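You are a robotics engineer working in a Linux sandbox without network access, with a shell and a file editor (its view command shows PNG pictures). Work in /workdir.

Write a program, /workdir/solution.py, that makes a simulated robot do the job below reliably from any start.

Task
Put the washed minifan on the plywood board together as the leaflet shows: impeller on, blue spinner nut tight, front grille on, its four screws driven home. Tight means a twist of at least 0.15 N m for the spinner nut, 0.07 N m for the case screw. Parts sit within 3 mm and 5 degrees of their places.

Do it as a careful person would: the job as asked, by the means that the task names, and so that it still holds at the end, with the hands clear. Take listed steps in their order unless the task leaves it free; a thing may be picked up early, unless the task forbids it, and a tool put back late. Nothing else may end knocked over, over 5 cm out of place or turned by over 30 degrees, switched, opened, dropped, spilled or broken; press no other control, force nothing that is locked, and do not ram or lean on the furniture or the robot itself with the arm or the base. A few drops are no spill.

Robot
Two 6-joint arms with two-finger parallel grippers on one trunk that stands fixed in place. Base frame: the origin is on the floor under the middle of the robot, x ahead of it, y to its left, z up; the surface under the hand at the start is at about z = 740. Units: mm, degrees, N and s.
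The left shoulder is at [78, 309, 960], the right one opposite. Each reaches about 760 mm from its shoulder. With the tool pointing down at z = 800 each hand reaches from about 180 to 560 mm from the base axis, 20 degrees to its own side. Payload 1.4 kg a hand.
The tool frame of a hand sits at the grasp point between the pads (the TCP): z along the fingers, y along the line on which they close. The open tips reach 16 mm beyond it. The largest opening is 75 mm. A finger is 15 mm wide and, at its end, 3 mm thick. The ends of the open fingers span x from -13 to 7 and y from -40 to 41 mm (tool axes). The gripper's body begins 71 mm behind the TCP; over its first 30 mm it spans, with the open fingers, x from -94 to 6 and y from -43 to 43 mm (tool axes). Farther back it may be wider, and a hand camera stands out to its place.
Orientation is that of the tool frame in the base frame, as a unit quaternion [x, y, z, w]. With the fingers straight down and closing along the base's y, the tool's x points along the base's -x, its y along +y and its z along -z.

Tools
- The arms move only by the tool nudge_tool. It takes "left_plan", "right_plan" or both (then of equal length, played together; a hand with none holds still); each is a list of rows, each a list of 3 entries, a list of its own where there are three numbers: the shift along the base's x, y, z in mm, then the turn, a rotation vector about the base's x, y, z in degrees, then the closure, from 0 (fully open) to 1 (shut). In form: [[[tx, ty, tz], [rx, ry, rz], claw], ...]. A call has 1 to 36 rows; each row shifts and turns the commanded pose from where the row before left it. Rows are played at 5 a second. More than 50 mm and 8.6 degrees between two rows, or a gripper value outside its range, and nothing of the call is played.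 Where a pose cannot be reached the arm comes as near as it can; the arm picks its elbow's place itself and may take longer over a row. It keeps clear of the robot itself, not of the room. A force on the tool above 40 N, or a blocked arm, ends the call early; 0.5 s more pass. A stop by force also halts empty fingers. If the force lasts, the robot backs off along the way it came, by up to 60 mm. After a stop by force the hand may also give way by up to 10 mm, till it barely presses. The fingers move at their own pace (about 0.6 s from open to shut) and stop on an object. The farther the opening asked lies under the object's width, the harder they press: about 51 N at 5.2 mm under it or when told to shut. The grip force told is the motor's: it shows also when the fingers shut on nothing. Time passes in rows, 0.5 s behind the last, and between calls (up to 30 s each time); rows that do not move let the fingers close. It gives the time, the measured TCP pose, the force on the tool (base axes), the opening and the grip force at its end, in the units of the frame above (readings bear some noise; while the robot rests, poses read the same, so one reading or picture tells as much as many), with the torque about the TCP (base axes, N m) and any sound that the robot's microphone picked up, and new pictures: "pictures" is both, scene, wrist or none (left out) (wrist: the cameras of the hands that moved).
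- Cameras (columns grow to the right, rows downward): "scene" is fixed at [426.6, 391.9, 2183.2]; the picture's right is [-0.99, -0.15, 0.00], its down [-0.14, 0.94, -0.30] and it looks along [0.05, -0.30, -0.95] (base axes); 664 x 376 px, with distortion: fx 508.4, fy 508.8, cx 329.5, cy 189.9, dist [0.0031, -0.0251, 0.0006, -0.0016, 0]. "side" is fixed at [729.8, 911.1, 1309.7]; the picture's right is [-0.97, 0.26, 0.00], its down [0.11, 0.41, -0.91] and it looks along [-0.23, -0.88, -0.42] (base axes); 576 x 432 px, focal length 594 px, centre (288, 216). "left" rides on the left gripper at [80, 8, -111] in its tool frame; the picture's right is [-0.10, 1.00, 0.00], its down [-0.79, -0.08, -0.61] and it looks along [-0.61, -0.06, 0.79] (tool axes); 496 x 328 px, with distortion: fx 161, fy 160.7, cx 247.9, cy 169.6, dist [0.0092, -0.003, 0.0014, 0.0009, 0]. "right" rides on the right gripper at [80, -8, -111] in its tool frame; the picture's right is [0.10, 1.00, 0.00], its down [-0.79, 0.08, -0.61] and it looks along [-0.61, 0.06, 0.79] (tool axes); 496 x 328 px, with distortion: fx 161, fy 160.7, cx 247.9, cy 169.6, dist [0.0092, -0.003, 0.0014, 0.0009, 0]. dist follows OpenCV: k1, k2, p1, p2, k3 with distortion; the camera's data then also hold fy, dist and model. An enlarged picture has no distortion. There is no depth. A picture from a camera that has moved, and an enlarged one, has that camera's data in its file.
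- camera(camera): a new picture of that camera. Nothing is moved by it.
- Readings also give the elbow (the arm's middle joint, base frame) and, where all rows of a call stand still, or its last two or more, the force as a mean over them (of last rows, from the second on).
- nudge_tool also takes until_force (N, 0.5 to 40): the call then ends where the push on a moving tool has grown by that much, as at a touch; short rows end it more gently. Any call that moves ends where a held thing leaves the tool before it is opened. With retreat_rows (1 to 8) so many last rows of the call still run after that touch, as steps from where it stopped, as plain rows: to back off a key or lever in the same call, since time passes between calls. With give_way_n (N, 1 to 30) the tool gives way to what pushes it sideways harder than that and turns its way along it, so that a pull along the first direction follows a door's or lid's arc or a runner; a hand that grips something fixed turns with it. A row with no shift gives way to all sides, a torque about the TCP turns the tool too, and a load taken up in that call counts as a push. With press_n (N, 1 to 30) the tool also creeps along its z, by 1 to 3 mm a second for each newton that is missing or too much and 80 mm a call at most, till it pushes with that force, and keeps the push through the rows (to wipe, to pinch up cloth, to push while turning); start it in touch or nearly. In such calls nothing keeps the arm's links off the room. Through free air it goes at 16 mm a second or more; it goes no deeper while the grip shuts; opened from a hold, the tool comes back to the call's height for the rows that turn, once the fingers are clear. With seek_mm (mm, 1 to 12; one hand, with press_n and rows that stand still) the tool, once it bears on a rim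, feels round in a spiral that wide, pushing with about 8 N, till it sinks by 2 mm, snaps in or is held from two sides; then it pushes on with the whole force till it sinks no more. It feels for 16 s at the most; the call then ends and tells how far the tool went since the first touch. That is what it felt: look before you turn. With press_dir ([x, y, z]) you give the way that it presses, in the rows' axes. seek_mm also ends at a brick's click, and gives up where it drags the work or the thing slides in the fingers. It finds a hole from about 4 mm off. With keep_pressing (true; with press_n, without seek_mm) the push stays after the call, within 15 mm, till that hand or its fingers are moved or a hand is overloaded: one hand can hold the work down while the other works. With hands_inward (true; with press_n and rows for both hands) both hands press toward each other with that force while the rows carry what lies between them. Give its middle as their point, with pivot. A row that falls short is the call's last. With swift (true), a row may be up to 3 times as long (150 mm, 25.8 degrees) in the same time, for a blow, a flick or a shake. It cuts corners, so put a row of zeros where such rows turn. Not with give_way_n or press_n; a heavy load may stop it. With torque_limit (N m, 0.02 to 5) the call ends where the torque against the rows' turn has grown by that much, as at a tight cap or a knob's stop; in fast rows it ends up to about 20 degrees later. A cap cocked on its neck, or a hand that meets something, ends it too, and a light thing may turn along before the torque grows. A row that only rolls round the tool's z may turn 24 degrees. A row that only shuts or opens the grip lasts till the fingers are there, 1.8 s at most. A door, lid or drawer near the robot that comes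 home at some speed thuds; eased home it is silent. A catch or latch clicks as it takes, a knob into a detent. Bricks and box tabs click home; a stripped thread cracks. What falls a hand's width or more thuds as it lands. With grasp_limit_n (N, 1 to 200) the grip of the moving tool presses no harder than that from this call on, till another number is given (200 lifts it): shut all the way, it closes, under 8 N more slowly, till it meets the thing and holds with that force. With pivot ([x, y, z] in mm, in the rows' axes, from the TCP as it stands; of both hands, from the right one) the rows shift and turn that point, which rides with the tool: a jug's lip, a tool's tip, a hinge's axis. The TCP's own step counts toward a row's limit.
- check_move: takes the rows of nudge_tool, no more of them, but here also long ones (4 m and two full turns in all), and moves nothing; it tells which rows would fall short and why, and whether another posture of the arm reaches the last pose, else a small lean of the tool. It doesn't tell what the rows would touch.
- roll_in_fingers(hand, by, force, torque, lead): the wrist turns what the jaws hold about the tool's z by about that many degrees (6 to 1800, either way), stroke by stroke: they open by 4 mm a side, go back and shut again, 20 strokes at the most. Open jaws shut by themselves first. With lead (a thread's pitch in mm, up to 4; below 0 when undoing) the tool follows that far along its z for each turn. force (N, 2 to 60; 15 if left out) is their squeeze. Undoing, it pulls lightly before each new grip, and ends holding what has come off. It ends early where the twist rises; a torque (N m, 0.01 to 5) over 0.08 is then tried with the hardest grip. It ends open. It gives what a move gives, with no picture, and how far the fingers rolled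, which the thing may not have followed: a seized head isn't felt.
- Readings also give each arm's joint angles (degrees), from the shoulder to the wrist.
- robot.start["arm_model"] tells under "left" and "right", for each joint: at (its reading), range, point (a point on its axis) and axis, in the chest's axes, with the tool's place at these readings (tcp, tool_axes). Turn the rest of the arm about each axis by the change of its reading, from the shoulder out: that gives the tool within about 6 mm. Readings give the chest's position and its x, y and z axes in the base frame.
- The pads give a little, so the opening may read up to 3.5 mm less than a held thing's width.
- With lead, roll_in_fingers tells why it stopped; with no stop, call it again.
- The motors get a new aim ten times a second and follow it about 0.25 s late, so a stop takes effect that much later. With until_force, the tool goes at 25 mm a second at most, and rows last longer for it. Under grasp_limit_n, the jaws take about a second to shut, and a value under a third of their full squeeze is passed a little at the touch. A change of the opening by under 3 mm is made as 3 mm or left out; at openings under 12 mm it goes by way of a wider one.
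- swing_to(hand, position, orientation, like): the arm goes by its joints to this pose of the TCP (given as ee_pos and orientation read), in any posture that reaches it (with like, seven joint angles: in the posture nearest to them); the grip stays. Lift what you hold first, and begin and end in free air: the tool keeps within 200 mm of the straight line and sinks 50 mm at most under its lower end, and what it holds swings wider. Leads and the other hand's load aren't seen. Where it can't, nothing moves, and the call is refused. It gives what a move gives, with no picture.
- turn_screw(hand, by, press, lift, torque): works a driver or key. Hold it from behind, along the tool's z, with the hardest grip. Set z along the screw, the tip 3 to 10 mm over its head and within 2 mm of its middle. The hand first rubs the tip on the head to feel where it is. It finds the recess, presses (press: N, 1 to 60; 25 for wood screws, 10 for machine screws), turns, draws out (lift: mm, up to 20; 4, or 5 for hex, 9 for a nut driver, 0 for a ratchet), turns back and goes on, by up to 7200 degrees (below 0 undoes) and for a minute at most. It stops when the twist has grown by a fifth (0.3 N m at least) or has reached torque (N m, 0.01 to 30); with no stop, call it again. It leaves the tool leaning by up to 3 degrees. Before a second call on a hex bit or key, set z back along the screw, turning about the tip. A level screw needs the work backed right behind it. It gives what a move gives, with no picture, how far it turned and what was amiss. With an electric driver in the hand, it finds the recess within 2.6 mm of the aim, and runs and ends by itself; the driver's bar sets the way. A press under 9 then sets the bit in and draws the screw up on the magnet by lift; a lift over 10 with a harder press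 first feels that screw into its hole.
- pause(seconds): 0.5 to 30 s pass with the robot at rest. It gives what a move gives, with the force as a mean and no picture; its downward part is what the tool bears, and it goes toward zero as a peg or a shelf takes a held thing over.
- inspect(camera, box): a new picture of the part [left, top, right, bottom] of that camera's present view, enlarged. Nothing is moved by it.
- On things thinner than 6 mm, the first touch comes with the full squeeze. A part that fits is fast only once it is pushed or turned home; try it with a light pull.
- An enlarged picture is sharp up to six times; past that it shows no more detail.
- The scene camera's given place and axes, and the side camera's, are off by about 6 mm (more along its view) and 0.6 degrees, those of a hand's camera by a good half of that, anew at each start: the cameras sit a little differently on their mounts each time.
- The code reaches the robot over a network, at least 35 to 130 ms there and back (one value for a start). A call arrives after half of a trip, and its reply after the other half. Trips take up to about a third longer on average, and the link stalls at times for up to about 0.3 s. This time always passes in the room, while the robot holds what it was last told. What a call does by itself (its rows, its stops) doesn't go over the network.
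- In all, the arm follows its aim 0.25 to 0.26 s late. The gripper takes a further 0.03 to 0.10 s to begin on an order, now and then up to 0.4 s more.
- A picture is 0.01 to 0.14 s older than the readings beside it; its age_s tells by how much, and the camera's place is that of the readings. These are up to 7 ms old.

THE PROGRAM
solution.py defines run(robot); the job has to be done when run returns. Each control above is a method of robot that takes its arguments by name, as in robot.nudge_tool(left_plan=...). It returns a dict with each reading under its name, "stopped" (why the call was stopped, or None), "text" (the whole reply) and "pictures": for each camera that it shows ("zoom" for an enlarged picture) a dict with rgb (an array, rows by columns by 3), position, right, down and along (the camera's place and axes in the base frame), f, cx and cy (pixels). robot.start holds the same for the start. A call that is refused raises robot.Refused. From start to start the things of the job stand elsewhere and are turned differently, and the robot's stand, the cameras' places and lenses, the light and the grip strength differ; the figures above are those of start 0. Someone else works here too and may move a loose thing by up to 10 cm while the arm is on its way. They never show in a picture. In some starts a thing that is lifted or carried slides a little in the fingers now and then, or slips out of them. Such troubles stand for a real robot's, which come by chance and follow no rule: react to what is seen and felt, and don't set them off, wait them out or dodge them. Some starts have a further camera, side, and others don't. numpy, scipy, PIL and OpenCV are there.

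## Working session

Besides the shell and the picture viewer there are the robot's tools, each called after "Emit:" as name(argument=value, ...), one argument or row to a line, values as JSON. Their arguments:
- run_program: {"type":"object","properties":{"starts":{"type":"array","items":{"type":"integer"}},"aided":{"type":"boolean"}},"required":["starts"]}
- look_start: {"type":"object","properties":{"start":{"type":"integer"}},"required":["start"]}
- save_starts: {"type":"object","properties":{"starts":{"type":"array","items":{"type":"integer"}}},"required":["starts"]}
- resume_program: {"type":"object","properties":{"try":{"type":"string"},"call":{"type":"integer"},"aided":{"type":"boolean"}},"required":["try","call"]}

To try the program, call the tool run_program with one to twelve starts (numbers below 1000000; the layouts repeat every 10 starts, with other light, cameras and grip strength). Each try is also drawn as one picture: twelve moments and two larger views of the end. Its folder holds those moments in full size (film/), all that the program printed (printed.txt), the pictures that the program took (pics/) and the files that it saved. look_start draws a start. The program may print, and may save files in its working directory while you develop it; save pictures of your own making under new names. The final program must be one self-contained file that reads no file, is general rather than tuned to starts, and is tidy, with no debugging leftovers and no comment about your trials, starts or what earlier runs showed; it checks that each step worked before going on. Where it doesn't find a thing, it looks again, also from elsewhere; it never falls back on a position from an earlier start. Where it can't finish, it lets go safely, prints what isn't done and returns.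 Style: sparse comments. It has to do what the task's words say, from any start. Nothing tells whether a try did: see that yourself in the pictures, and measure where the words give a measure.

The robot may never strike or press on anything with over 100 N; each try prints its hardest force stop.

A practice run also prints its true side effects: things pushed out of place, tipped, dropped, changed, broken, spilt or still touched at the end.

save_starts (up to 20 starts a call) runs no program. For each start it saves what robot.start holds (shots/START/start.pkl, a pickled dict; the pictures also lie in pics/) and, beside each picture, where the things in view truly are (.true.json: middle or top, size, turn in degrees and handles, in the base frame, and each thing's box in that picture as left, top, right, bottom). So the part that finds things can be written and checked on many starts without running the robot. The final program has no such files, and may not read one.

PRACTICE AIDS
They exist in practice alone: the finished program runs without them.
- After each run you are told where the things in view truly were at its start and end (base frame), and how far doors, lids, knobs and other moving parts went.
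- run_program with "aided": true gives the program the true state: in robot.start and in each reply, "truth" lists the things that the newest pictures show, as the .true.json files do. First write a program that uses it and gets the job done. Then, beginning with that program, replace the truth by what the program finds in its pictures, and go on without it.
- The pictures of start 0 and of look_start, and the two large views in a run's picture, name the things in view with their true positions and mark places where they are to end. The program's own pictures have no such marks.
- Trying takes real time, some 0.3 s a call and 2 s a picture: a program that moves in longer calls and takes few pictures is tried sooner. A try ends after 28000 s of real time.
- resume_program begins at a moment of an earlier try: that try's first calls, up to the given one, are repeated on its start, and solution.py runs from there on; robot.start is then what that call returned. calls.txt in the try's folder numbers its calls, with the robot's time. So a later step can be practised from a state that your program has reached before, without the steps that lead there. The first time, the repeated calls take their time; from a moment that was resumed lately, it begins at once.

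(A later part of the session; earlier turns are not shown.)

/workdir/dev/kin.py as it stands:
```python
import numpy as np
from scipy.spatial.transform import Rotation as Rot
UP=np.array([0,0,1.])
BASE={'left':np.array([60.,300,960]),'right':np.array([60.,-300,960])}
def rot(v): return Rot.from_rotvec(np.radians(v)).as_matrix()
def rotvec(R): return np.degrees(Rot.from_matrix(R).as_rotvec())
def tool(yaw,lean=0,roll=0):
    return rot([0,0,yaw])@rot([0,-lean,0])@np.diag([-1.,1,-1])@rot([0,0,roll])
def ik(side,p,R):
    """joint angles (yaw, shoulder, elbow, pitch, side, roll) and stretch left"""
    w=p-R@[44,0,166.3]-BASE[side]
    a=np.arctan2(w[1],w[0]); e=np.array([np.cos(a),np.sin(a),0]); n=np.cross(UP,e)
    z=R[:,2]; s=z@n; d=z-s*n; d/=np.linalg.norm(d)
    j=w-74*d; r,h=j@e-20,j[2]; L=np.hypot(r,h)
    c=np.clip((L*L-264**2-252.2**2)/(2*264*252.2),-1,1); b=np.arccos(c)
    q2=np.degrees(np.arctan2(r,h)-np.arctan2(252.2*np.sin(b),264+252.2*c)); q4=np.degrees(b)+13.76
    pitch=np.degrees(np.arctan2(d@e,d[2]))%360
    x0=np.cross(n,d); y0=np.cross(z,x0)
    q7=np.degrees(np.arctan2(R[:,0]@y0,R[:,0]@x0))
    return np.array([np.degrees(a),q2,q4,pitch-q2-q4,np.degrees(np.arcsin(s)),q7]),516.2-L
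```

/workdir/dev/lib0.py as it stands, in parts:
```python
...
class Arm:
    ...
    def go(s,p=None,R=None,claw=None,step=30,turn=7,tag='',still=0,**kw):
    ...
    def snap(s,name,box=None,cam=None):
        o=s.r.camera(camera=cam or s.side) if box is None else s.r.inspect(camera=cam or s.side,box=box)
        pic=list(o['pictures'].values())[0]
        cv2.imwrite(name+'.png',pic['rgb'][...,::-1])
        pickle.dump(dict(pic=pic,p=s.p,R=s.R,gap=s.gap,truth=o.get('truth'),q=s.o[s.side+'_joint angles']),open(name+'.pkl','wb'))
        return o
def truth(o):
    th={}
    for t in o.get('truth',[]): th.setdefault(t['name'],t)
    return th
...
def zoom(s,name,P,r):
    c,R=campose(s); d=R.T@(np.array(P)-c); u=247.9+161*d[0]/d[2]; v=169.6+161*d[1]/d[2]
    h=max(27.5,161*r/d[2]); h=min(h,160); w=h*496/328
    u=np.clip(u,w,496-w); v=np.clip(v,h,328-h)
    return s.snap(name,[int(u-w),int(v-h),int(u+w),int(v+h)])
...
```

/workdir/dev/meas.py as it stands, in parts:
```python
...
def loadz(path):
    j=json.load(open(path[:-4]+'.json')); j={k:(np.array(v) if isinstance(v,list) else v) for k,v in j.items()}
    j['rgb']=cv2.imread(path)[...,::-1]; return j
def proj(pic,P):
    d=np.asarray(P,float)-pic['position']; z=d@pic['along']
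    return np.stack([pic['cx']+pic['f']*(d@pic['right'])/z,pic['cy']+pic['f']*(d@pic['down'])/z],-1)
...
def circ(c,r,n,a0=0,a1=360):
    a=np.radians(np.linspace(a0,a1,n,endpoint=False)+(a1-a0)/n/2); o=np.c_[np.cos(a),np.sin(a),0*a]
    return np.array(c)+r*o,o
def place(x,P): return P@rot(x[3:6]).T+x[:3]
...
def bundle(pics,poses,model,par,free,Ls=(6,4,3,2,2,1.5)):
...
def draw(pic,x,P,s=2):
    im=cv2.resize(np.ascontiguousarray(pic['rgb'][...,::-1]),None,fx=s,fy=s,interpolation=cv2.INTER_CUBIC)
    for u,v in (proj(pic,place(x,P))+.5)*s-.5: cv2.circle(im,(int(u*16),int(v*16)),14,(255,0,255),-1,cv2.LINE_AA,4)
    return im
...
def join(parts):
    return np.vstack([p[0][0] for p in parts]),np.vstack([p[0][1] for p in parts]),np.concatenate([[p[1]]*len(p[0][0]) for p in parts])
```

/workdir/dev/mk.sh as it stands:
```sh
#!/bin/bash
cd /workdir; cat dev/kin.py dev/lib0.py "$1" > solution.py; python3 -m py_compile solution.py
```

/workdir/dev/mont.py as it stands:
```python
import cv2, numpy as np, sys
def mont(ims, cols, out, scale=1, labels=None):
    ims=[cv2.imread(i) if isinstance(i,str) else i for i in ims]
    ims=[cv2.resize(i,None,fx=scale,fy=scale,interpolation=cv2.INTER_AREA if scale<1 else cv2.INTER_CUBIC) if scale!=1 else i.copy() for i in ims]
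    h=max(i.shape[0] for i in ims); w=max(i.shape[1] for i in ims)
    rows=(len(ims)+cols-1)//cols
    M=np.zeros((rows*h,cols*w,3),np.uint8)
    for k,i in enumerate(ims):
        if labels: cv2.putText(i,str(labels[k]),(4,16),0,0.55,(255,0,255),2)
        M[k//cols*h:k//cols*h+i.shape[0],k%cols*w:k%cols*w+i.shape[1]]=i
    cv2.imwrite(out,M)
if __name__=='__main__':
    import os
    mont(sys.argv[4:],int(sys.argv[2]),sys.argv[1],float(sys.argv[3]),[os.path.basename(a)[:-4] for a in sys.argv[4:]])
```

View /workdir/v/a.png

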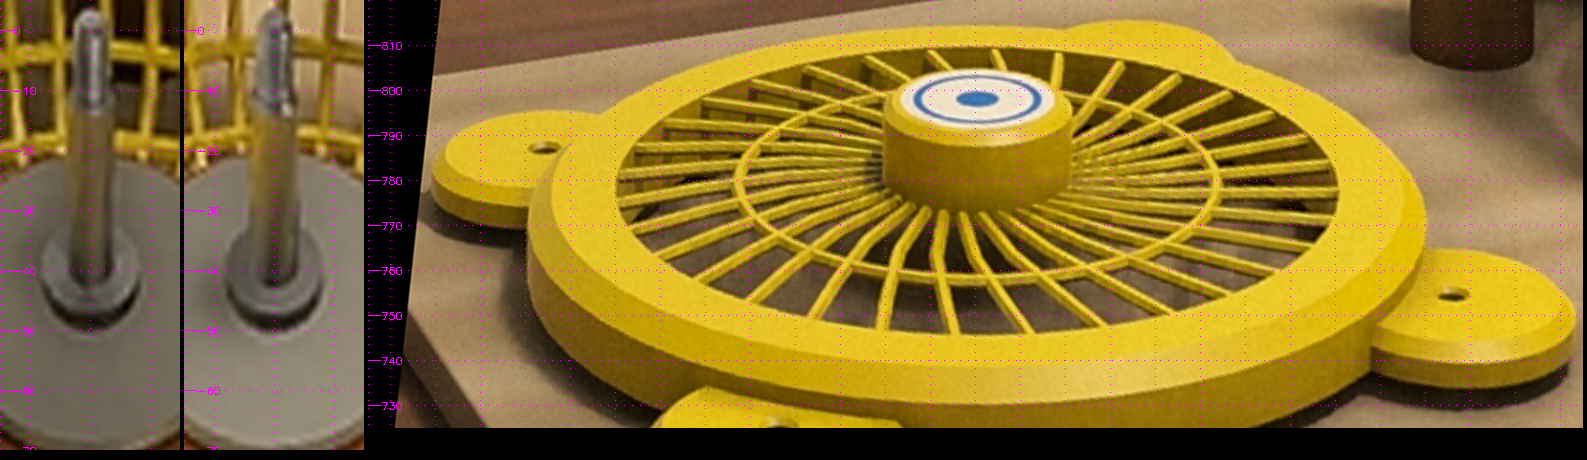

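View /workdir/v/b.png

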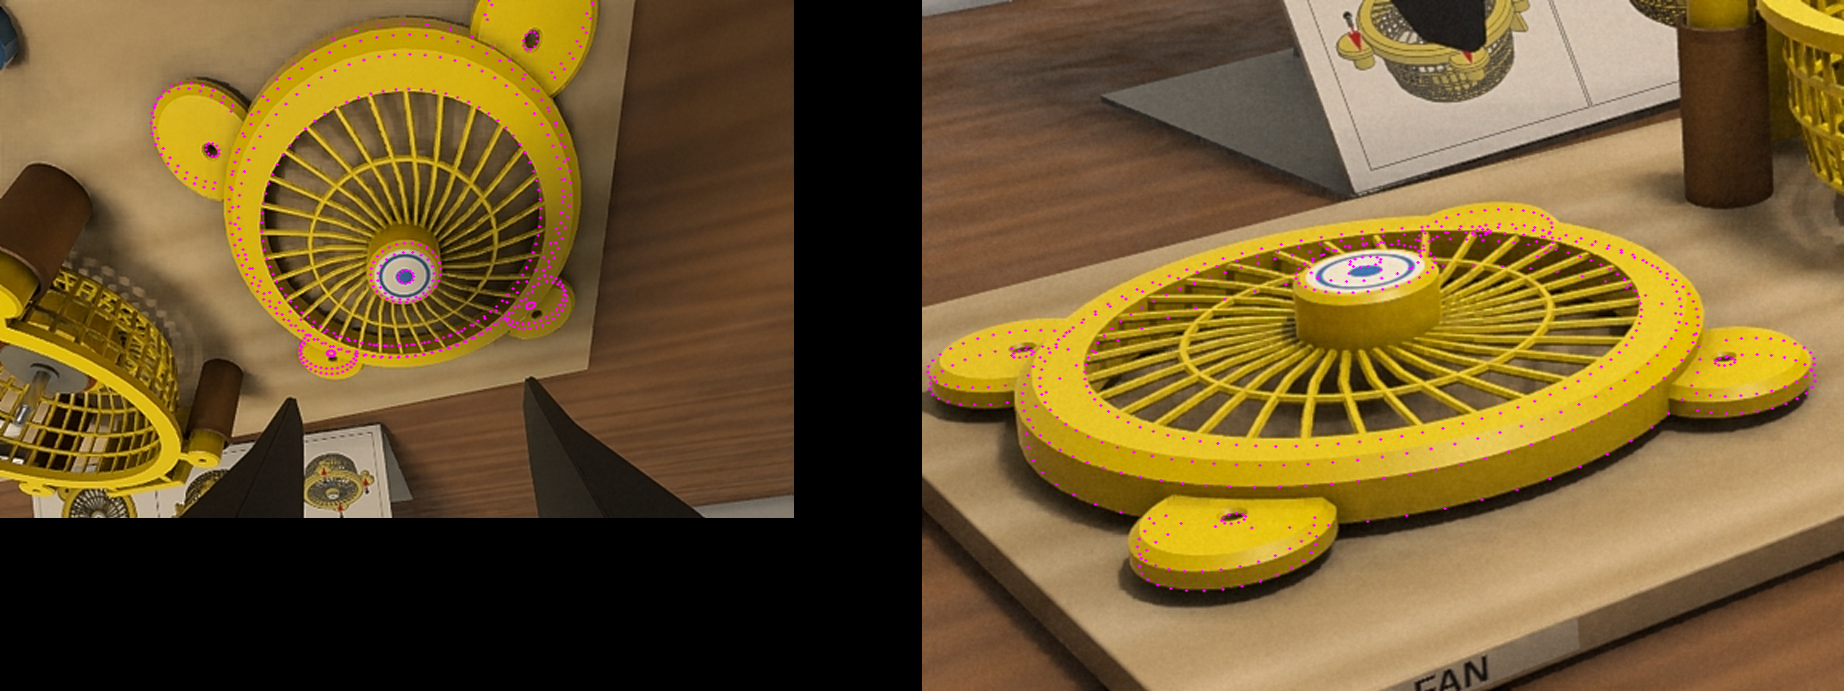

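```bash
cd /workdir; python3 - <<'E'
import sys; sys.path.insert(0,'dev')
from meas import *
r='runs/006_start2/'; r2='runs/002_start7/pics/'
gr=loadz(r2+'013_zoom.png')
pics=[pickle.load(open(r+f'grille{k}.pkl','rb'))['pic'] for k in range(1,5)]+[gr]
a=76.1; H=np.array([[a,a,13],[-a,a,13],[-a,-a,13],[a,-a,13],[0,0,39]],float)
clicks=[[(132,94),(332,25),(253,172),(335,196),(208,223)],[(127,112),(342,50),(253,177)],[(138,134),(257,170),(358,168)],[(154,54),(363,71),(254,175),(316,215)],[(276,169),(194,323),(503,223),(62,218)]]
poses=[]
for p,cl,x0 in zip(pics,clicks,[[480,326,751,0,0,-77.]]*4+[[634,238,759,0,0,-101.]]):
    x0=np.array(x0,float); pr=proj(p,place(x0,H)); cl=np.array(cl,float)
    idx=[np.linalg.norm(pr-c,axis=1).argmin() for c in cl]
    x=least_squares(lambda x:np.r_[(proj(p,place(x,H[idx]))-cl).ravel(),(x-x0)*[.1,.1,.1,1.5,1.5,.7]],x0); print(x.x,x.fun[:-6]); poses.append(x.x)
def model(q):
    ps=[(circ([0,0,q['z1']],q['r1'],90),0),(circ([0,0,q['z1']],q['r2'],90),0),(circ([0,0,q['z3']],q['r3'],90),0),(circ([0,0,q['z4']],q['r3'],60),1)]
    for sx,sy in [(1,1),(-1,1),(-1,-1),(1,-1)]:
        an=np.degrees(np.arctan2(sy,sx))
        ps+=[(circ([sx*a,sy*a,q['ze']],q['rh'],10),0),(circ([sx*q['b'],sy*q['b'],q['ze']-q['ch']],q['re'],20,an-100,an+100),0),(circ([sx*q['b'],sy*q['b'],q['zeb']],q['re'],20,an-100,an+100),1)]
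    ps+=[(circ([0,0,39],q['l1'],12),0),(circ([0,0,39],q['l2'],20),0),(circ([0,0,q['zk']],q['rk'],30),0)]
    return join(ps)
par=dict(z1=19,r1=80,r2=95,r3=99,z3=15,z4=0,ze=13,rh=3,b=79,ch=2,re=22.5,zeb=5,l1=4.7,l2=17,rk=21,zk=36)
poses,par=bundle(pics,poses,model,par,list(par),Ls=(4,4,4,3,3,2,2,1.5,1.5))
print(poses)
mont([draw(pics[k],poses[k],model(par)[0],1.6) for k in (0,4)],2,'v/b.png')
E
```

```text
[478.34 323.76 749.64  -0.24   0.51 -77.57] [ 0.44 -0.08  0.   -0.11 -0.42 -0.43 -0.08 -0.07 -0.02  1.  ]
[480.3  324.39 750.53  -0.43   0.28 -77.72] [ 0.24 -0.61 -0.53 -0.3   0.51  1.21]
[473.92 324.13 745.97  -0.08   0.1  -78.37] [-0.08  0.38 -0.04 -0.41  0.1   0.1 ]
[484.5  321.77 751.42   0.84   0.09 -76.11] [ 0.34  1.05  0.61 -1.65  1.01 -0.55 -2.93  1.56]
[ 628.85  241.4   760.9     0.08   -0.19 -100.91] [ 1.15  0.85 -0.22 -0.07 -0.51 -0.58 -0.41 -0.2 ]
median res 0.13598756876499707 {'z1': 21.72, 'r1': 79.83, 'r2': 93.96, 'r3': 98.96, 'z3': 16.71, 'z4': 2.07, 'ze': 11.74, 'rh': 2.92, 'b': 76.05, 'ch': 2.07, 're': 25.99, 'zeb': 4.56, 'l1': 4.69, 'l2': 17.03, 'rk': 21.03, 'zk': 36.66}
[[ 477.49  323.49  751.76   -0.56    0.85  -77.52]
 [ 479.09  324.33  749.98   -0.2     1.09  -77.45]
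 [ 472.14  320.82  752.57   -1.05    1.19  -77.38]
 [ 482.93  320.74  753.3    -0.66    0.01  -77.28]
 [ 632.61  239.07  759.66    0.22   -0.02 -101.02]]
```

View /workdir/v/b.png

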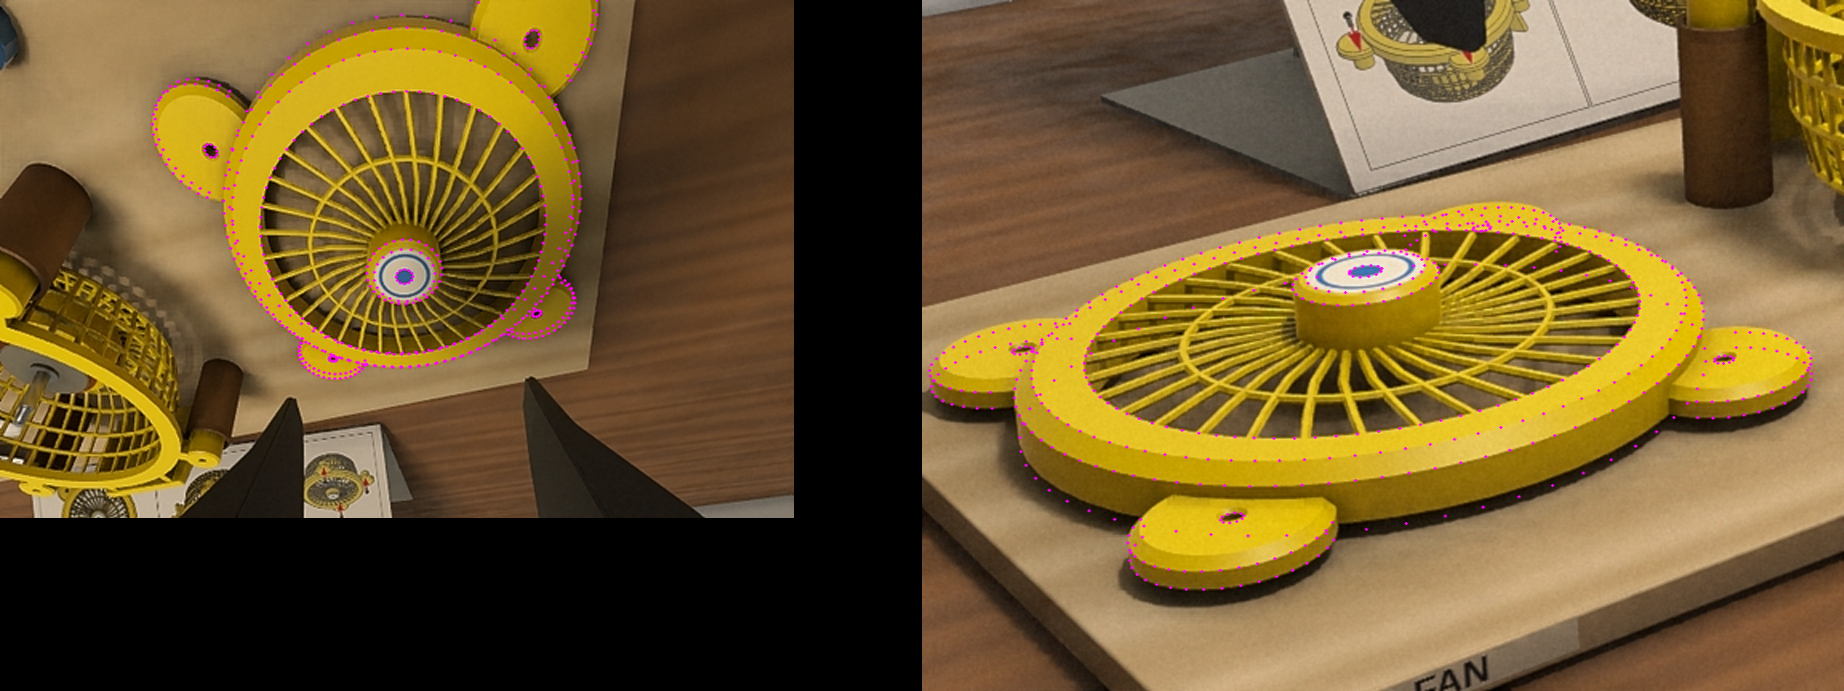

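```bash
cd /workdir; cat > dev/e5.py <<'E'
import time
def run(robot):
    t0=time.time()
    A=Arm(robot,'right'); th=truth(robot.start)
    im=th['fan impeller']; Rb=rot([0,0,im['yaw']]); c=np.array(im['centre'])+Rb@[-210,-74,0]; c[2]=841
    pickle.dump((c,im['yaw']),open('truth.pk','wb'))
    b=c-BASE['right']; yaw=np.degrees(np.arctan2(b[1],b[0])); e=rot([0,0,yaw])[:,0]
    p=robot.start['pictures']['scene']
    if abs(p['position'][1]+719.8)<1:
        for j,y in enumerate([0,-30,60]):
            A.go(A.cp,tool(y),claw=[0,1,1][j],still=2)
            d=A.p+[0,0,25]-p['position']; u=p['cx']+p['f']*(d@p['right'])/(d@p['along']); v=p['cy']+p['f']*(d@p['down'])/(d@p['along'])
            A.snap(f'fing{j}',[int(u-100),int(v-56),int(u+100),int(v+56)],cam='scene')
        A.claw=0
    for j,cl in enumerate([0,.3,.6,.85,1]):
        A.go(claw=cl,still=2); A.snap(f'tips{j}',[180,125,316,215])
    A.claw=0
    k=0
    for D,z,lean,sw in [(420,990,50,[0,-50,-25,0,25,50,25,0,-25,-50]),(560,985,50,[-50,-25,0,25,50,0,-50]),(450,900,15,[-50,0,50,0,-50])]:
        for s in sw:
            P=BASE['right']+e*D; P[2]=z; R=tool(yaw+s,lean)
            if ik('right',P,R)[1]<0: print('far'); continue
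            A.go(P,R,still=1); zoom(A,f'c{k:02d}',c,140); k+=1
    print('real',time.time()-t0)
E
dev/mk.sh dev/e5.py
```

```text
(no output)
```

Emit:
run_program(
  starts=[7,0,4,13],
  aided=true,
)

```text
start 7: the program ran to its end; ended at 57 s after 60 calls; force stops 0; side effects: none; picture: runs/007_start7/film.png
truly, at the start (base frame, mm): fan impeller middle [614.0, -230.0, 769.0], turned -101.0 degrees; front grille middle [630.0, 236.0, 773.0], turned -101.0 degrees; spinner nut middle [465.0, 151.0, 763.0], turned -26.0 degrees; case screw middle [474.0, -167.0, 773.0], turned -101.0 degrees; case screw middle [425.0, -157.0, 773.0], turned -101.0 degrees; case screw middle [465.0, -211.0, 773.0], turned -101.0 degrees; case screw middle [416.0, -201.0, 773.0], turned -101.0 degrees; cross screwdriver middle [518.0, -328.0, 769.0], turned -11.0 degrees; motor cage middle [590.0, -11.0, 797.0], turned -101.0 degrees; fan board middle [581.0, -10.0, 780.0], turned -101.0 degrees
truly, at the end (base frame, mm): fan impeller middle [614.0, -230.0, 769.0], turned -101.0 degrees; front grille middle [630.0, 236.0, 773.0], turned -101.0 degrees; spinner nut middle [465.0, 151.0, 763.0], turned -26.0 degrees; case screw middle [474.0, -167.0, 773.0], turned -101.0 degrees; case screw middle [425.0, -157.0, 773.0], turned -101.0 degrees; case screw middle [465.0, -211.0, 773.0], turned -101.0 degrees; case screw middle [416.0, -201.0, 773.0], turned -101.0 degrees; motor cage middle [590.0, -11.0, 797.0], turned -101.0 degrees; fan board middle [581.0, -10.0, 780.0], turned -101.0 degrees; cross screwdriver middle [518.0, -328.0, 769.0], turned -11.0 degrees; fan leaflet middle [881.0, -102.0, 873.0], turned -95.0 degrees
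 [-0.3  0.  -0.2] F [ 0.8  1.4 -0.1] M [-0.02, 0.02, -0.06] gap 75.0 0.0 
 right t 22.4 p [426.2 -95.9 989. ] err [-0.8 -0.2 -1. ] [ 0.1  0.3 -0.3] F [1.  1.4 1.3] M [-0.02, 0.04, 0.01] gap 75.0 0.0 
 right t 24.0 p [426.9 -96.  990.4] err [-0.1 -0.3  0.4] [ 0.1 -0.1 -0.1] F [-2.8 -0.2 -0.8] M [0.03, -0.03, -0.01] gap 75.0 0.1 
 right t 25.7 p [426.7 -95.7 989.6] err [-0.3  0.  -0.4] [-0.2  0.  -0.1] F [-1.  -0.2 -1.1] M [0.02, -0.02, 0.0] gap 75.0 0.1 
 right t 27.4 p [426.5 -95.3 990. ] err [-0.5  0.4  0. ] [0.1 0.1 0.2] F [1.1 0.3 0.7] M [0.02, 0.01, 0.01] gap 75.0 0.1 
 right t 29.0 p [426.3 -96.1 988.9] err [-0.7 -0.4 -1.1] [ 0.1 -0.   0.3] F [1.2 0.7 0.3] M [0.0, -0.01, 0.01] gap 75.0 0.1 
 right t 30.6 p [426.8 -95.5 990.3] err [-0.2  0.2  0.3] [ 0.2 -0.4  0.2] F [-1.4 -0.9 -0.3] M [0.03, -0.01, 0.01] gap 75.0 0.1 
 right t 32.2 p [426.2 -96.1 990.9] err [-0.8 -0.4  0.9] [ 0.1 -0.2  0.4] F [-1.  -2.  -0.9] M [0.0, 0.0, 0.02] gap 75.0 0.1 
 right t 34.0 p [548.4 -27.4 986.1] err [-0.9  0.2  1.1] [ 0.1 -0.3  0.1] F [-5.4 -3.6 -1.7] M [0.0, -0.09, -0.03] gap 75.0 0.0 
 right t 35.6 p [548.7 -27.7 983.6] err [-0.6 -0.1 -1.4] [ 0.   0.2 -0.4] F [-0.8  0.2 -1.1] M [0.03, 0.0, -0.01] gap 75.0 0.1 
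 right t 37.2 p [548.8 -28.3 984.4] err [-0.5 -0.7 -0.6] [ 0.1 -0.1 -0.2] F [3.1 3.1 0.9] M [0.0, 0.05, -0.05] gap 75.0 0.0 
 right t 38.8 p [548.7 -28.  985.6] err [-0.6 -0.4  0.6] [ 0.1 -0.3 -0.2] F [-2.  -0.2 -0.1] M [-0.01, 0.02, 0.0] gap 75.0 0.1 
 right t 40.5 p [549.4 -28.3 984.3] err [ 0.1 -0.7 -0.7] [-0.2  0.3 -0.2] F [5.6 1.4 1.2] M [0.04, 0.06, -0.01] gap 75.0 0.1 
 right t 42.9 p [549.1 -27.6 985.2] err [-0.2  0.   0.2] [-0.1  0.1  0. ] F [-0.1  0.6  0. ] M [-0.01, 0.04, 0.03] gap 75.0 0.0 
 right t 45.3 p [548.9 -28.1 985.2] err [-0.4 -0.5  0.2] [ 0.1 -0.3  0.2] F [-2.3 -2.2 -0.7] M [-0.04, 0.0, 0.01] gap 75.0 0.0 
 right t 47.1 p [452.9 -81.4 898.6] err [-0.3 -0.3 -1.4] [-0.2 -0.  -0. ] F [-1.2 -1.   0.4] M [-0.01, 0.01, -0.03] gap 75.0 0.0 
 right t 49.5 p [452.5 -81.6 898.8] err [-0.7 -0.5 -1.2] [ 0.1  0.2 -0.2] F [1.3 1.2 0.6] M [0.0, 0.0, -0.02] gap 75.0 0.0 
 right t 51.9 p [453.3 -80.8 899.8] err [ 0.1  0.3 -0.2] [-0.2 -0.2 -0.3] F [0.3 0.6 0.6] M [0.0, 0.02, 0.0] gap 75.0 0.1 
 right t 54.3 p [452.8 -80.7 899.6] err [-0.4  0.4 -0.4] [0.  0.3 0.3] F [-1.6 -1.2 -0.8] M [0.02, 0.02, 0.02] gap 75.0 0.0 
 right t 56.7 p [453.9 -80.8 900.1] err [0.7 0.3 0.1] [0.1 0.  0.1] F [-2.2 -0.9  0.4] M [0.02, -0.01, 0.0] gap 75.0 0.1 
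real 75.50397825241089

start 0: the program ran to its end; ended at 50 s after 54 calls; force stops 0; side effects: none; picture: runs/007_start0/film.png
truly, at the start (base frame, mm): fan impeller middle [490.0, -245.0, 769.0], turned -139.0 degrees; front grille middle [790.0, 112.0, 773.0], turned -139.0 degrees; spinner nut middle [606.0, 134.0, 763.0], turned -139.0 degrees; case screw middle [386.0, -70.0, 773.0], turned -139.0 degrees; case screw middle [384.0, -138.0, 773.0], turned -139.0 degrees; case screw middle [352.0, -100.0, 773.0], turned -139.0 degrees; cross screwdriver middle [353.0, -263.0, 769.0], turned -49.0 degrees; motor cage middle [606.0, -58.0, 797.0], turned -139.0 degrees; fan board middle [600.0, -51.0, 780.0], turned -139.0 degrees; perfume box middle [140.0, -479.0, 758.0], turned -142.0 degrees; hair oil box middle [196.0, -543.0, 757.0], turned -137.0 degrees
truly, at the end (base frame, mm): fan impeller middle [490.0, -245.0, 769.0], turned -139.0 degrees; front grille middle [790.0, 112.0, 773.0], turned -139.0 degrees; spinner nut middle [606.0, 134.0, 763.0], turned -139.0 degrees; case screw middle [418.0, -108.0, 773.0], turned -139.0 degrees; case screw middle [386.0, -70.0, 773.0], turned -139.0 degrees; case screw middle [384.0, -138.0, 773.0], turned -139.0 degrees; case screw middle [352.0, -100.0, 773.0], turned -139.0 degrees; motor cage middle [606.0, -58.0, 797.0], turned -139.0 degrees; fan board middle [600.0, -51.0, 780.0], turned -139.0 degrees; cross screwdriver middle [353.0, -263.0, 769.0], turned -49.0 degrees; fan leaflet middle [780.0, -283.0, 873.0], turned -132.0 degrees
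ap 74.9 0.0 
 right t 14.8 p [ 441.6 -125.1  991. ] err [ 0.1 -0.8  1. ] [-0.   0.3 -0.2] F [ 0.2 -0.4 -0.8] M [-0.02, 0.02, -0.02] gap 74.9 0.0 
 right t 16.4 p [ 441.8 -124.9  991. ] err [ 0.3 -0.6  1. ] [-0.2 -0.2 -0.3] F [-1.1 -0.8  1.4] M [0.01, 0.01, 0.0] gap 74.9 0.1 
 right t 18.1 p [ 441.3 -124.8  990.8] err [-0.2 -0.5  0.8] [-0.1  0.2 -0.3] F [-1.8  0.5 -0.2] M [-0.02, -0.03, -0.01] gap 74.9 0.0 
 right t 19.7 p [ 440.7 -125.2  989.7] err [-0.8 -0.9 -0.3] [0.1 0.4 0.1] F [0.7 0.3 0.5] M [0.0, -0.01, 0.03] gap 74.9 0.0 
 right t 21.4 p [ 440.2 -125.4  989.5] err [-1.3 -1.1 -0.5] [ 0.  -0.   0.1] F [0.9 0.1 0.3] M [0.0, 0.02, -0.01] gap 74.9 0.0 
 right t 23.1 p [ 441.8 -124.9  990.9] err [ 0.3 -0.6  0.9] [ 0.1 -0.2  0.3] F [-1.4 -1.7 -0.6] M [0.01, -0.02, 0.01] gap 74.9 0.0 
 right t 24.9 p [ 440.7 -124.6  990.3] err [-0.8 -0.3  0.3] [ 0.1 -0.1 -0.1] F [-0.1  0.   0.9] M [-0.01, 0.04, 0.0] gap 74.9 0.1 
 right t 26.8 p [566.7 -65.5 986.8] err [-2.   0.3  1.8] [-0.  -0.3 -0.2] F [-2.3 -1.7 -1.2] M [0.01, -0.02, -0.03] gap 74.9 0.1 
 right t 28.4 p [567.1 -66.6 984.7] err [-1.6 -0.8 -0.3] [-0.2 -0.2 -0.2] F [2.4 1.3 1.3] M [0.0, 0.01, 0.0] gap 74.9 0.1 
 right t 30.0 p [567.2 -66.8 984.1] err [-1.5 -1.  -0.9] [-0.   0.2 -0.4] F [-1.6  0.1 -0.7] M [-0.03, 0.03, -0.03] gap 74.9 0.0 
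 right t 31.7 p [568.6 -66.5 986.2] err [-0.1 -0.7  1.2] [-0.  -0.3 -0.5] F [-1.7  0.  -0.3] M [-0.01, -0.01, 0.01] gap 74.9 0.1 
 right t 33.3 p [567.8 -66.2 985.6] err [-0.9 -0.4  0.6] [ 0.1 -0.1 -0.2] F [-3.2 -0.1 -0.8] M [-0.03, 0.0, 0.0] gap 74.9 0.1 
 right t 35.7 p [567.5 -66.6 984.7] err [-1.2 -0.8 -0.3] [-0.1  0.1  0.1] F [ 0.1 -0.4  0.4] M [0.01, 0.01, -0.04] gap 74.9 0.0 
 right t 38.1 p [568.2 -66.2 986. ] err [-0.5 -0.4  1. ] [ 0.3 -0.2  0.2] F [-2.6 -1.8 -1.4] M [-0.02, 0.04, 0.01] gap 74.9 0.1 
 right t 40.0 p [ 468.5 -112.5  899.9] err [-0.2 -0.7 -0.1] [-0.1 -0.1 -0.1] F [3.2 0.7 1. ] M [-0.03, 0.0, -0.04] gap 74.9 0.0 
 right t 42.4 p [ 468.8 -112.1  900.2] err [ 0.1 -0.3  0.2] [ 0.1  0.1 -0.2] F [2.  1.9 1.3] M [-0.04, 0.01, 0.0] gap 74.9 0.0 
 right t 44.8 p [ 468.3 -112.2  900.7] err [-0.4 -0.4  0.7] [-0.2 -0.1 -0.4] F [-0.9 -1.3 -0.1] M [-0.02, -0.01, -0.01] gap 74.9 0.0 
 right t 47.2 p [ 468.1 -111.7  899.5] err [-0.6  0.1 -0.5] [-0.1  0.   0.2] F [ 2.6 -0.3 -0.4] M [0.02, 0.0, -0.01] gap 74.9 0.1 
 right t 49.6 p [ 467.7 -112.   900.3] err [-1.  -0.2  0.3] [-0.1 -0.1 -0. ] F [-1.8 -0.6 -0.3] M [0.02, 0.01, 0.02] gap 74.9 0.0 
real 68.94305396080017

start 4: the program ran to its end; ended at 49 s after 54 calls; force stops 0; side effects: none; picture: runs/007_start4/film.png
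truly, at the start (base frame, mm): fan impeller middle [525.0, -180.0, 769.0], turned -135.0 degrees; front grille middle [796.0, 199.0, 773.0], turned -135.0 degrees; spinner nut middle [618.0, 223.0, 763.0], turned -77.0 degrees; case screw middle [443.0, -50.0, 773.0], turned -135.0 degrees; case screw middle [407.0, -14.0, 773.0], turned -135.0 degrees; case screw middle [411.0, -82.0, 773.0], turned -135.0 degrees; case screw middle [376.0, -46.0, 773.0], turned -135.0 degrees; cross screwdriver middle [390.0, -209.0, 769.0], turned -45.0 degrees; perfume box middle [195.0, -441.0, 758.0], turned -138.0 degrees; motor cage middle [626.0, 16.0, 797.0], turned -135.0 degrees; hair oil box middle [255.0, -501.0, 757.0], turned -133.0 degrees
truly, at the end (base frame, mm): fan impeller middle [525.0, -180.0, 769.0], turned -135.0 degrees; front grille middle [796.0, 199.0, 773.0], turned -135.0 degrees; spinner nut middle [618.0, 223.0, 763.0], turned -77.0 degrees; case screw middle [443.0, -50.0, 773.0], turned -135.0 degrees; case screw middle [407.0, -14.0, 773.0], turned -135.0 degrees; case screw middle [411.0, -82.0, 773.0], turned -135.0 degrees; case screw middle [376.0, -46.0, 773.0], turned -135.0 degrees; cross screwdriver middle [390.0, -209.0, 769.0], turned -45.0 degrees; motor cage middle [626.0, 16.0, 797.0], turned -135.0 degrees; fan board middle [620.0, 22.0, 780.0], turned -135.0 degrees; fan leaflet middle [812.0, -194.0, 873.0], turned -139.0 degrees
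0.  -0.2] F [ 0.1 -0.1  0.4] M [-0.01, 0.02, -0.03] gap 75.1 0.1 
 right t 14.9 p [424.1 -92.  990. ] err [-0.5 -0.5  0. ] [ 0.1  0.2 -0.3] F [-0.5  0.6 -0.6] M [-0.03, 0.03, 0.0] gap 75.1 0.0 
 right t 16.6 p [424.4 -91.6 991.4] err [-0.2 -0.1  1.4] [ 0.1 -0.  -0.2] F [-1.7 -0.9 -0.2] M [0.05, -0.01, -0.05] gap 75.1 0.1 
 right t 18.1 p [423.8 -92.2 990.5] err [-0.8 -0.7  0.5] [ 0.2  0.1 -0.5] F [-1.   0.2 -1. ] M [0.0, -0.01, 0.0] gap 75.1 0.0 
 right t 19.7 p [424.1 -91.5 991. ] err [-0.5  0.   1. ] [0.3 0.1 0.4] F [ 0.8  0.4 -0.6] M [0.0, 0.02, -0.01] gap 75.1 0.0 
 right t 21.3 p [424.  -92.1 989.7] err [-0.6 -0.6 -0.3] [0.1 0.2 0.3] F [ 0.6 -0.5 -0.6] M [-0.03, 0.03, 0.03] gap 75.1 0.0 
 right t 22.9 p [424.3 -91.1 991.1] err [-0.3  0.4  1.1] [ 0.3 -0.2  0.4] F [-0.9 -1.5  0. ] M [0.02, 0.01, 0.05] gap 75.1 0.1 
 right t 24.5 p [424.  -91.5 990.6] err [-0.6  0.   0.6] [-0.1 -0.1  0.4] F [-0.5 -1.7 -2.3] M [-0.02, -0.01, -0.04] gap 75.1 0.1 
 right t 26.3 p [545.6 -22.5 986.5] err [-0.6 -0.4  1.5] [ 0.4 -0.2 -0.5] F [-2.7 -2.1 -0.4] M [-0.05, -0.02, -0.03] gap 75.1 0.1 
 right t 27.9 p [545.3 -22.3 985.6] err [-0.9 -0.2  0.6] [-0.  -0.1 -0.3] F [1.2 2.1 0.1] M [0.03, 0.0, -0.06] gap 75.1 0.1 
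 right t 29.5 p [545.1 -22.3 984.2] err [-1.1 -0.2 -0.8] [ 0.2  0.1 -0.3] F [1.6 1.1 0.1] M [0.0, 0.01, -0.02] gap 75.1 0.1 
 right t 31.1 p [545.9 -22.5 986.2] err [-0.3 -0.4  1.2] [ 0.   0.1 -0.3] F [-1.1 -0.5 -0.7] M [0.0, 0.05, 0.01] gap 75.1 0.1 
 right t 32.7 p [545.6 -23.2 986.2] err [-0.6 -1.1  1.2] [-0.2 -0.1 -0.5] F [-3.1 -0.9 -1.4] M [0.0, -0.01, -0.04] gap 75.1 0.1 
 right t 35.1 p [545.2 -21.6 984.5] err [-1.   0.5 -0.5] [-0.1  0.2  0.4] F [ 1.2 -0.7 -0.4] M [-0.03, 0.0, 0.03] gap 75.1 0.0 
 right t 37.5 p [545.4 -22.1 986. ] err [-0.8 -0.   1. ] [0.1 0.2 0.2] F [-2.6 -2.3 -0.9] M [-0.01, 0.01, 0.03] gap 75.1 0.1 
 right t 39.3 p [450.6 -76.8 899.4] err [-0.1 -0.1 -0.6] [-0.1 -0.2 -0.2] F [1.8 0.8 0.2] M [-0.01, -0.04, 0.0] gap 75.1 0.0 
 right t 41.7 p [450.2 -76.6 900.6] err [-0.5  0.1  0.6] [-0.2 -0.  -0.1] F [-1.5 -0.5  0.7] M [0.0, -0.03, 0.02] gap 75.1 0.1 
 right t 44.1 p [450.1 -76.9 900.8] err [-0.6 -0.2  0.8] [-0.3 -0.1 -0.2] F [0.  0.3 1.2] M [0.0, 0.0, 0.01] gap 75.1 0.1 
 right t 46.5 p [450.2 -76.1 900.5] err [-0.5  0.6  0.5] [-0.1  0.1  0.1] F [3.5 1.8 0. ] M [0.01, 0.05, 0.04] gap 75.1 0.1 
 right t 48.9 p [450.1 -76.  900.8] err [-0.6  0.7  0.8] [0.1 0.  0.2] F [2.5 1.4 0.1] M [-0.01, 0.02, 0.02] gap 75.1 0.1 
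real 69.48097944259644

start 13: the program ran to its end; ended at 55 s after 54 calls; force stops 0; side effects: none; picture: runs/007_start13/film.png
truly, at the start (base frame, mm): fan impeller middle [656.0, -107.0, 769.0], turned -95.0 degrees; front grille middle [625.0, 358.0, 773.0], turned -95.0 degrees; spinner nut middle [477.0, 247.0, 763.0], turned -95.0 degrees; case screw middle [510.0, -57.0, 773.0], turned -95.0 degrees; case screw middle [460.0, -53.0, 773.0], turned -95.0 degrees; case screw middle [506.0, -102.0, 773.0], turned -95.0 degrees; case screw middle [456.0, -97.0, 773.0], turned -95.0 degrees; perfume box middle [566.0, -517.0, 758.0], turned -98.0 degrees; soap box middle [555.0, -636.0, 754.0], turned -91.0 degrees; cross screwdriver middle [570.0, -214.0, 769.0], turned -5.0 degrees
truly, at the end (base frame, mm): fan impeller middle [656.0, -107.0, 769.0], turned -95.0 degrees; front grille middle [625.0, 358.0, 773.0], turned -95.0 degrees; spinner nut middle [477.0, 247.0, 763.0], turned -95.0 degrees; case screw middle [510.0, -57.0, 773.0], turned -95.0 degrees; case screw middle [460.0, -53.0, 773.0], turned -95.0 degrees; case screw middle [506.0, -102.0, 773.0], turned -95.0 degrees; case screw middle [456.0, -97.0, 773.0], turned -95.0 degrees; cross screwdriver middle [570.0, -214.0, 769.0], turned -5.0 degrees; motor cage middle [610.0, 109.0, 797.0], turned -95.0 degrees; fan board middle [601.0, 110.0, 780.0], turned -95.0 degrees
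 -0.2] F [ 0.5  1.6 -0.5] M [0.01, 0.0, -0.03] gap 74.5 0.1 
 right t 17.9 p [394.6 -47.  991. ] err [-0.4 -0.3  1. ] [ 0.  -0.2 -0.1] F [0.2 1.1 0.4] M [-0.04, 0.02, -0.03] gap 74.5 0.1 
 right t 19.6 p [394.3 -46.8 990.5] err [-0.7 -0.1  0.5] [ 0.2 -0.2 -0.1] F [-1.1 -2.1 -0.8] M [0.02, -0.05, -0.02] gap 74.5 0.0 
 right t 21.4 p [395.  -46.8 990.7] err [-0.  -0.1  0.7] [ 0.2 -0.2 -0. ] F [-2.8 -1.3 -1.6] M [0.0, -0.01, -0.02] gap 74.5 0.0 
 right t 23.2 p [394.5 -47.1 989.9] err [-0.5 -0.4 -0.1] [-0.2  0.5  0.1] F [ 3.3 -0.3  0.6] M [0.0, 0.05, -0.02] gap 74.5 0.1 
 right t 24.9 p [394.4 -46.9 991. ] err [-0.6 -0.2  1. ] [ 0.2  0.  -0. ] F [2.  1.2 0.5] M [0.01, 0.01, -0.03] gap 74.5 0.1 
 right t 26.7 p [394.7 -47.  991.1] err [-0.3 -0.3  1.1] [0.4 0.1 0.3] F [-0.7 -0.7 -0.2] M [0.01, 0.01, 0.05] gap 74.5 0.1 
 right t 28.5 p [394.3 -47.4 991.2] err [-0.7 -0.7  1.2] [-0.2 -0.1  0.2] F [-0.5 -2.2 -0.8] M [0.0, -0.01, 0.03] gap 74.5 0.1 
 right t 30.5 p [505.5  37.4 987. ] err [-1.2 -0.3  2. ] [ 0.1 -0.1 -0.1] F [-1.5 -2.7  0.2] M [0.04, -0.02, -0.02] gap 74.5 0.0 
 right t 32.2 p [505.   37.4 984.1] err [-1.7 -0.3 -0.9] [-0.2 -0.1 -0.4] F [1.4 1.6 0.5] M [0.01, -0.01, 0.0] gap 74.5 0.2 
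 right t 34.1 p [505.2  37.8 984.2] err [-1.5  0.1 -0.8] [ 0.1 -0.  -0.1] F [-2.1 -0.3 -1.1] M [0.03, -0.02, 0.05] gap 74.5 0.0 
 right t 35.9 p [506.4  37.8 986.6] err [-0.3  0.1  1.6] [-0.  -0.1 -0.1] F [-2.3 -2.  -0.8] M [-0.02, -0.05, -0.01] gap 74.5 0.0 
 right t 37.7 p [505.7  37.6 985.6] err [-1.  -0.1  0.6] [ 0.  -0.  -0.1] F [5.6 2.5 1.2] M [-0.03, 0.02, -0.05] gap 74.5 0.1 
 right t 40.3 p [505.3  37.3 983.7] err [-1.4 -0.4 -1.3] [0.1 0.2 0.3] F [ 0.5  0.4 -0.5] M [0.0, -0.02, -0.01] gap 74.5 0.1 
 right t 42.9 p [506.3  37.6 985.9] err [-0.4 -0.1  0.9] [-0.1  0.3  0.3] F [-1.4 -2.7 -0.6] M [0.0, 0.0, 0.0] gap 74.5 0.0 
 right t 44.8 p [417.5 -28.5 899.9] err [-1.5  0.1 -0.1] [-0.1 -0.  -0.2] F [0.8 1.1 0.7] M [0.02, -0.04, -0.02] gap 74.5 0.0 
 right t 47.4 p [418.8 -29.1 901.1] err [-0.2 -0.5  1.1] [-0.3 -0.  -0.1] F [-1.4 -0.8 -0.5] M [-0.01, -0.02, -0.03] gap 74.5 0.0 
 right t 50.0 p [419.  -28.6 901.4] err [0.  0.  1.4] [ 0.1 -0.4 -0.2] F [-0.8 -0.6 -0.4] M [-0.02, 0.0, -0.02] gap 74.5 0.0 
 right t 52.6 p [418.1 -29.  899.4] err [-0.9 -0.4 -0.6] [0.1 0.4 0.3] F [ 1.8  1.1 -0.1] M [0.0, 0.0, 0.06] gap 74.5 0.0 
 right t 55.2 p [418.4 -28.5 901.2] err [-0.6  0.1  1.2] [0.1 0.1 0.2] F [-0.2  0.2  0.8] M [0.0, 0.0, 0.03] gap 74.5 0.0 
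real 72.83172869682312
```

```bash
cd /workdir; python3 - <<'E'
import sys; sys.path.insert(0,'dev')
from meas import *
r='runs/007_start7/'
ims=[]
for j,ax in [(0,0),(1,0),(2,1)]:
    d=pickle.load(open(r+f'fing{j}.pkl','rb')); p=d['pic']; s=5
    a,z=np.meshgrid(np.arange(-60,35,1/s) if ax==0 else np.arange(-40,40,1/s),np.arange(-50,45,1/s))
    off=np.array([0,[-37.5,0,0][j],0])
    uv=proj(p,d['p']+(a[...,None]*np.eye(3)[ax]+z[...,None]*UP+off)@d['R'].T).astype(np.float32)
    im=cv2.remap(np.ascontiguousarray(p['rgb'][...,::-1]),uv[...,0],uv[...,1],cv2.INTER_CUBIC)
    im=(255*(im/255.)**.6).astype(np.uint8); im[::50,::5]=(255,0,255); im[::5,::50]=(255,0,255); ims.append(im)
ims+=[(255*(cv2.imread(r+f'tips{j}.png')/255.)**.6).astype(np.uint8) for j in (0,2,3)]
mont(ims,3,'v/a.png')
E
```

```text
(no output)
```

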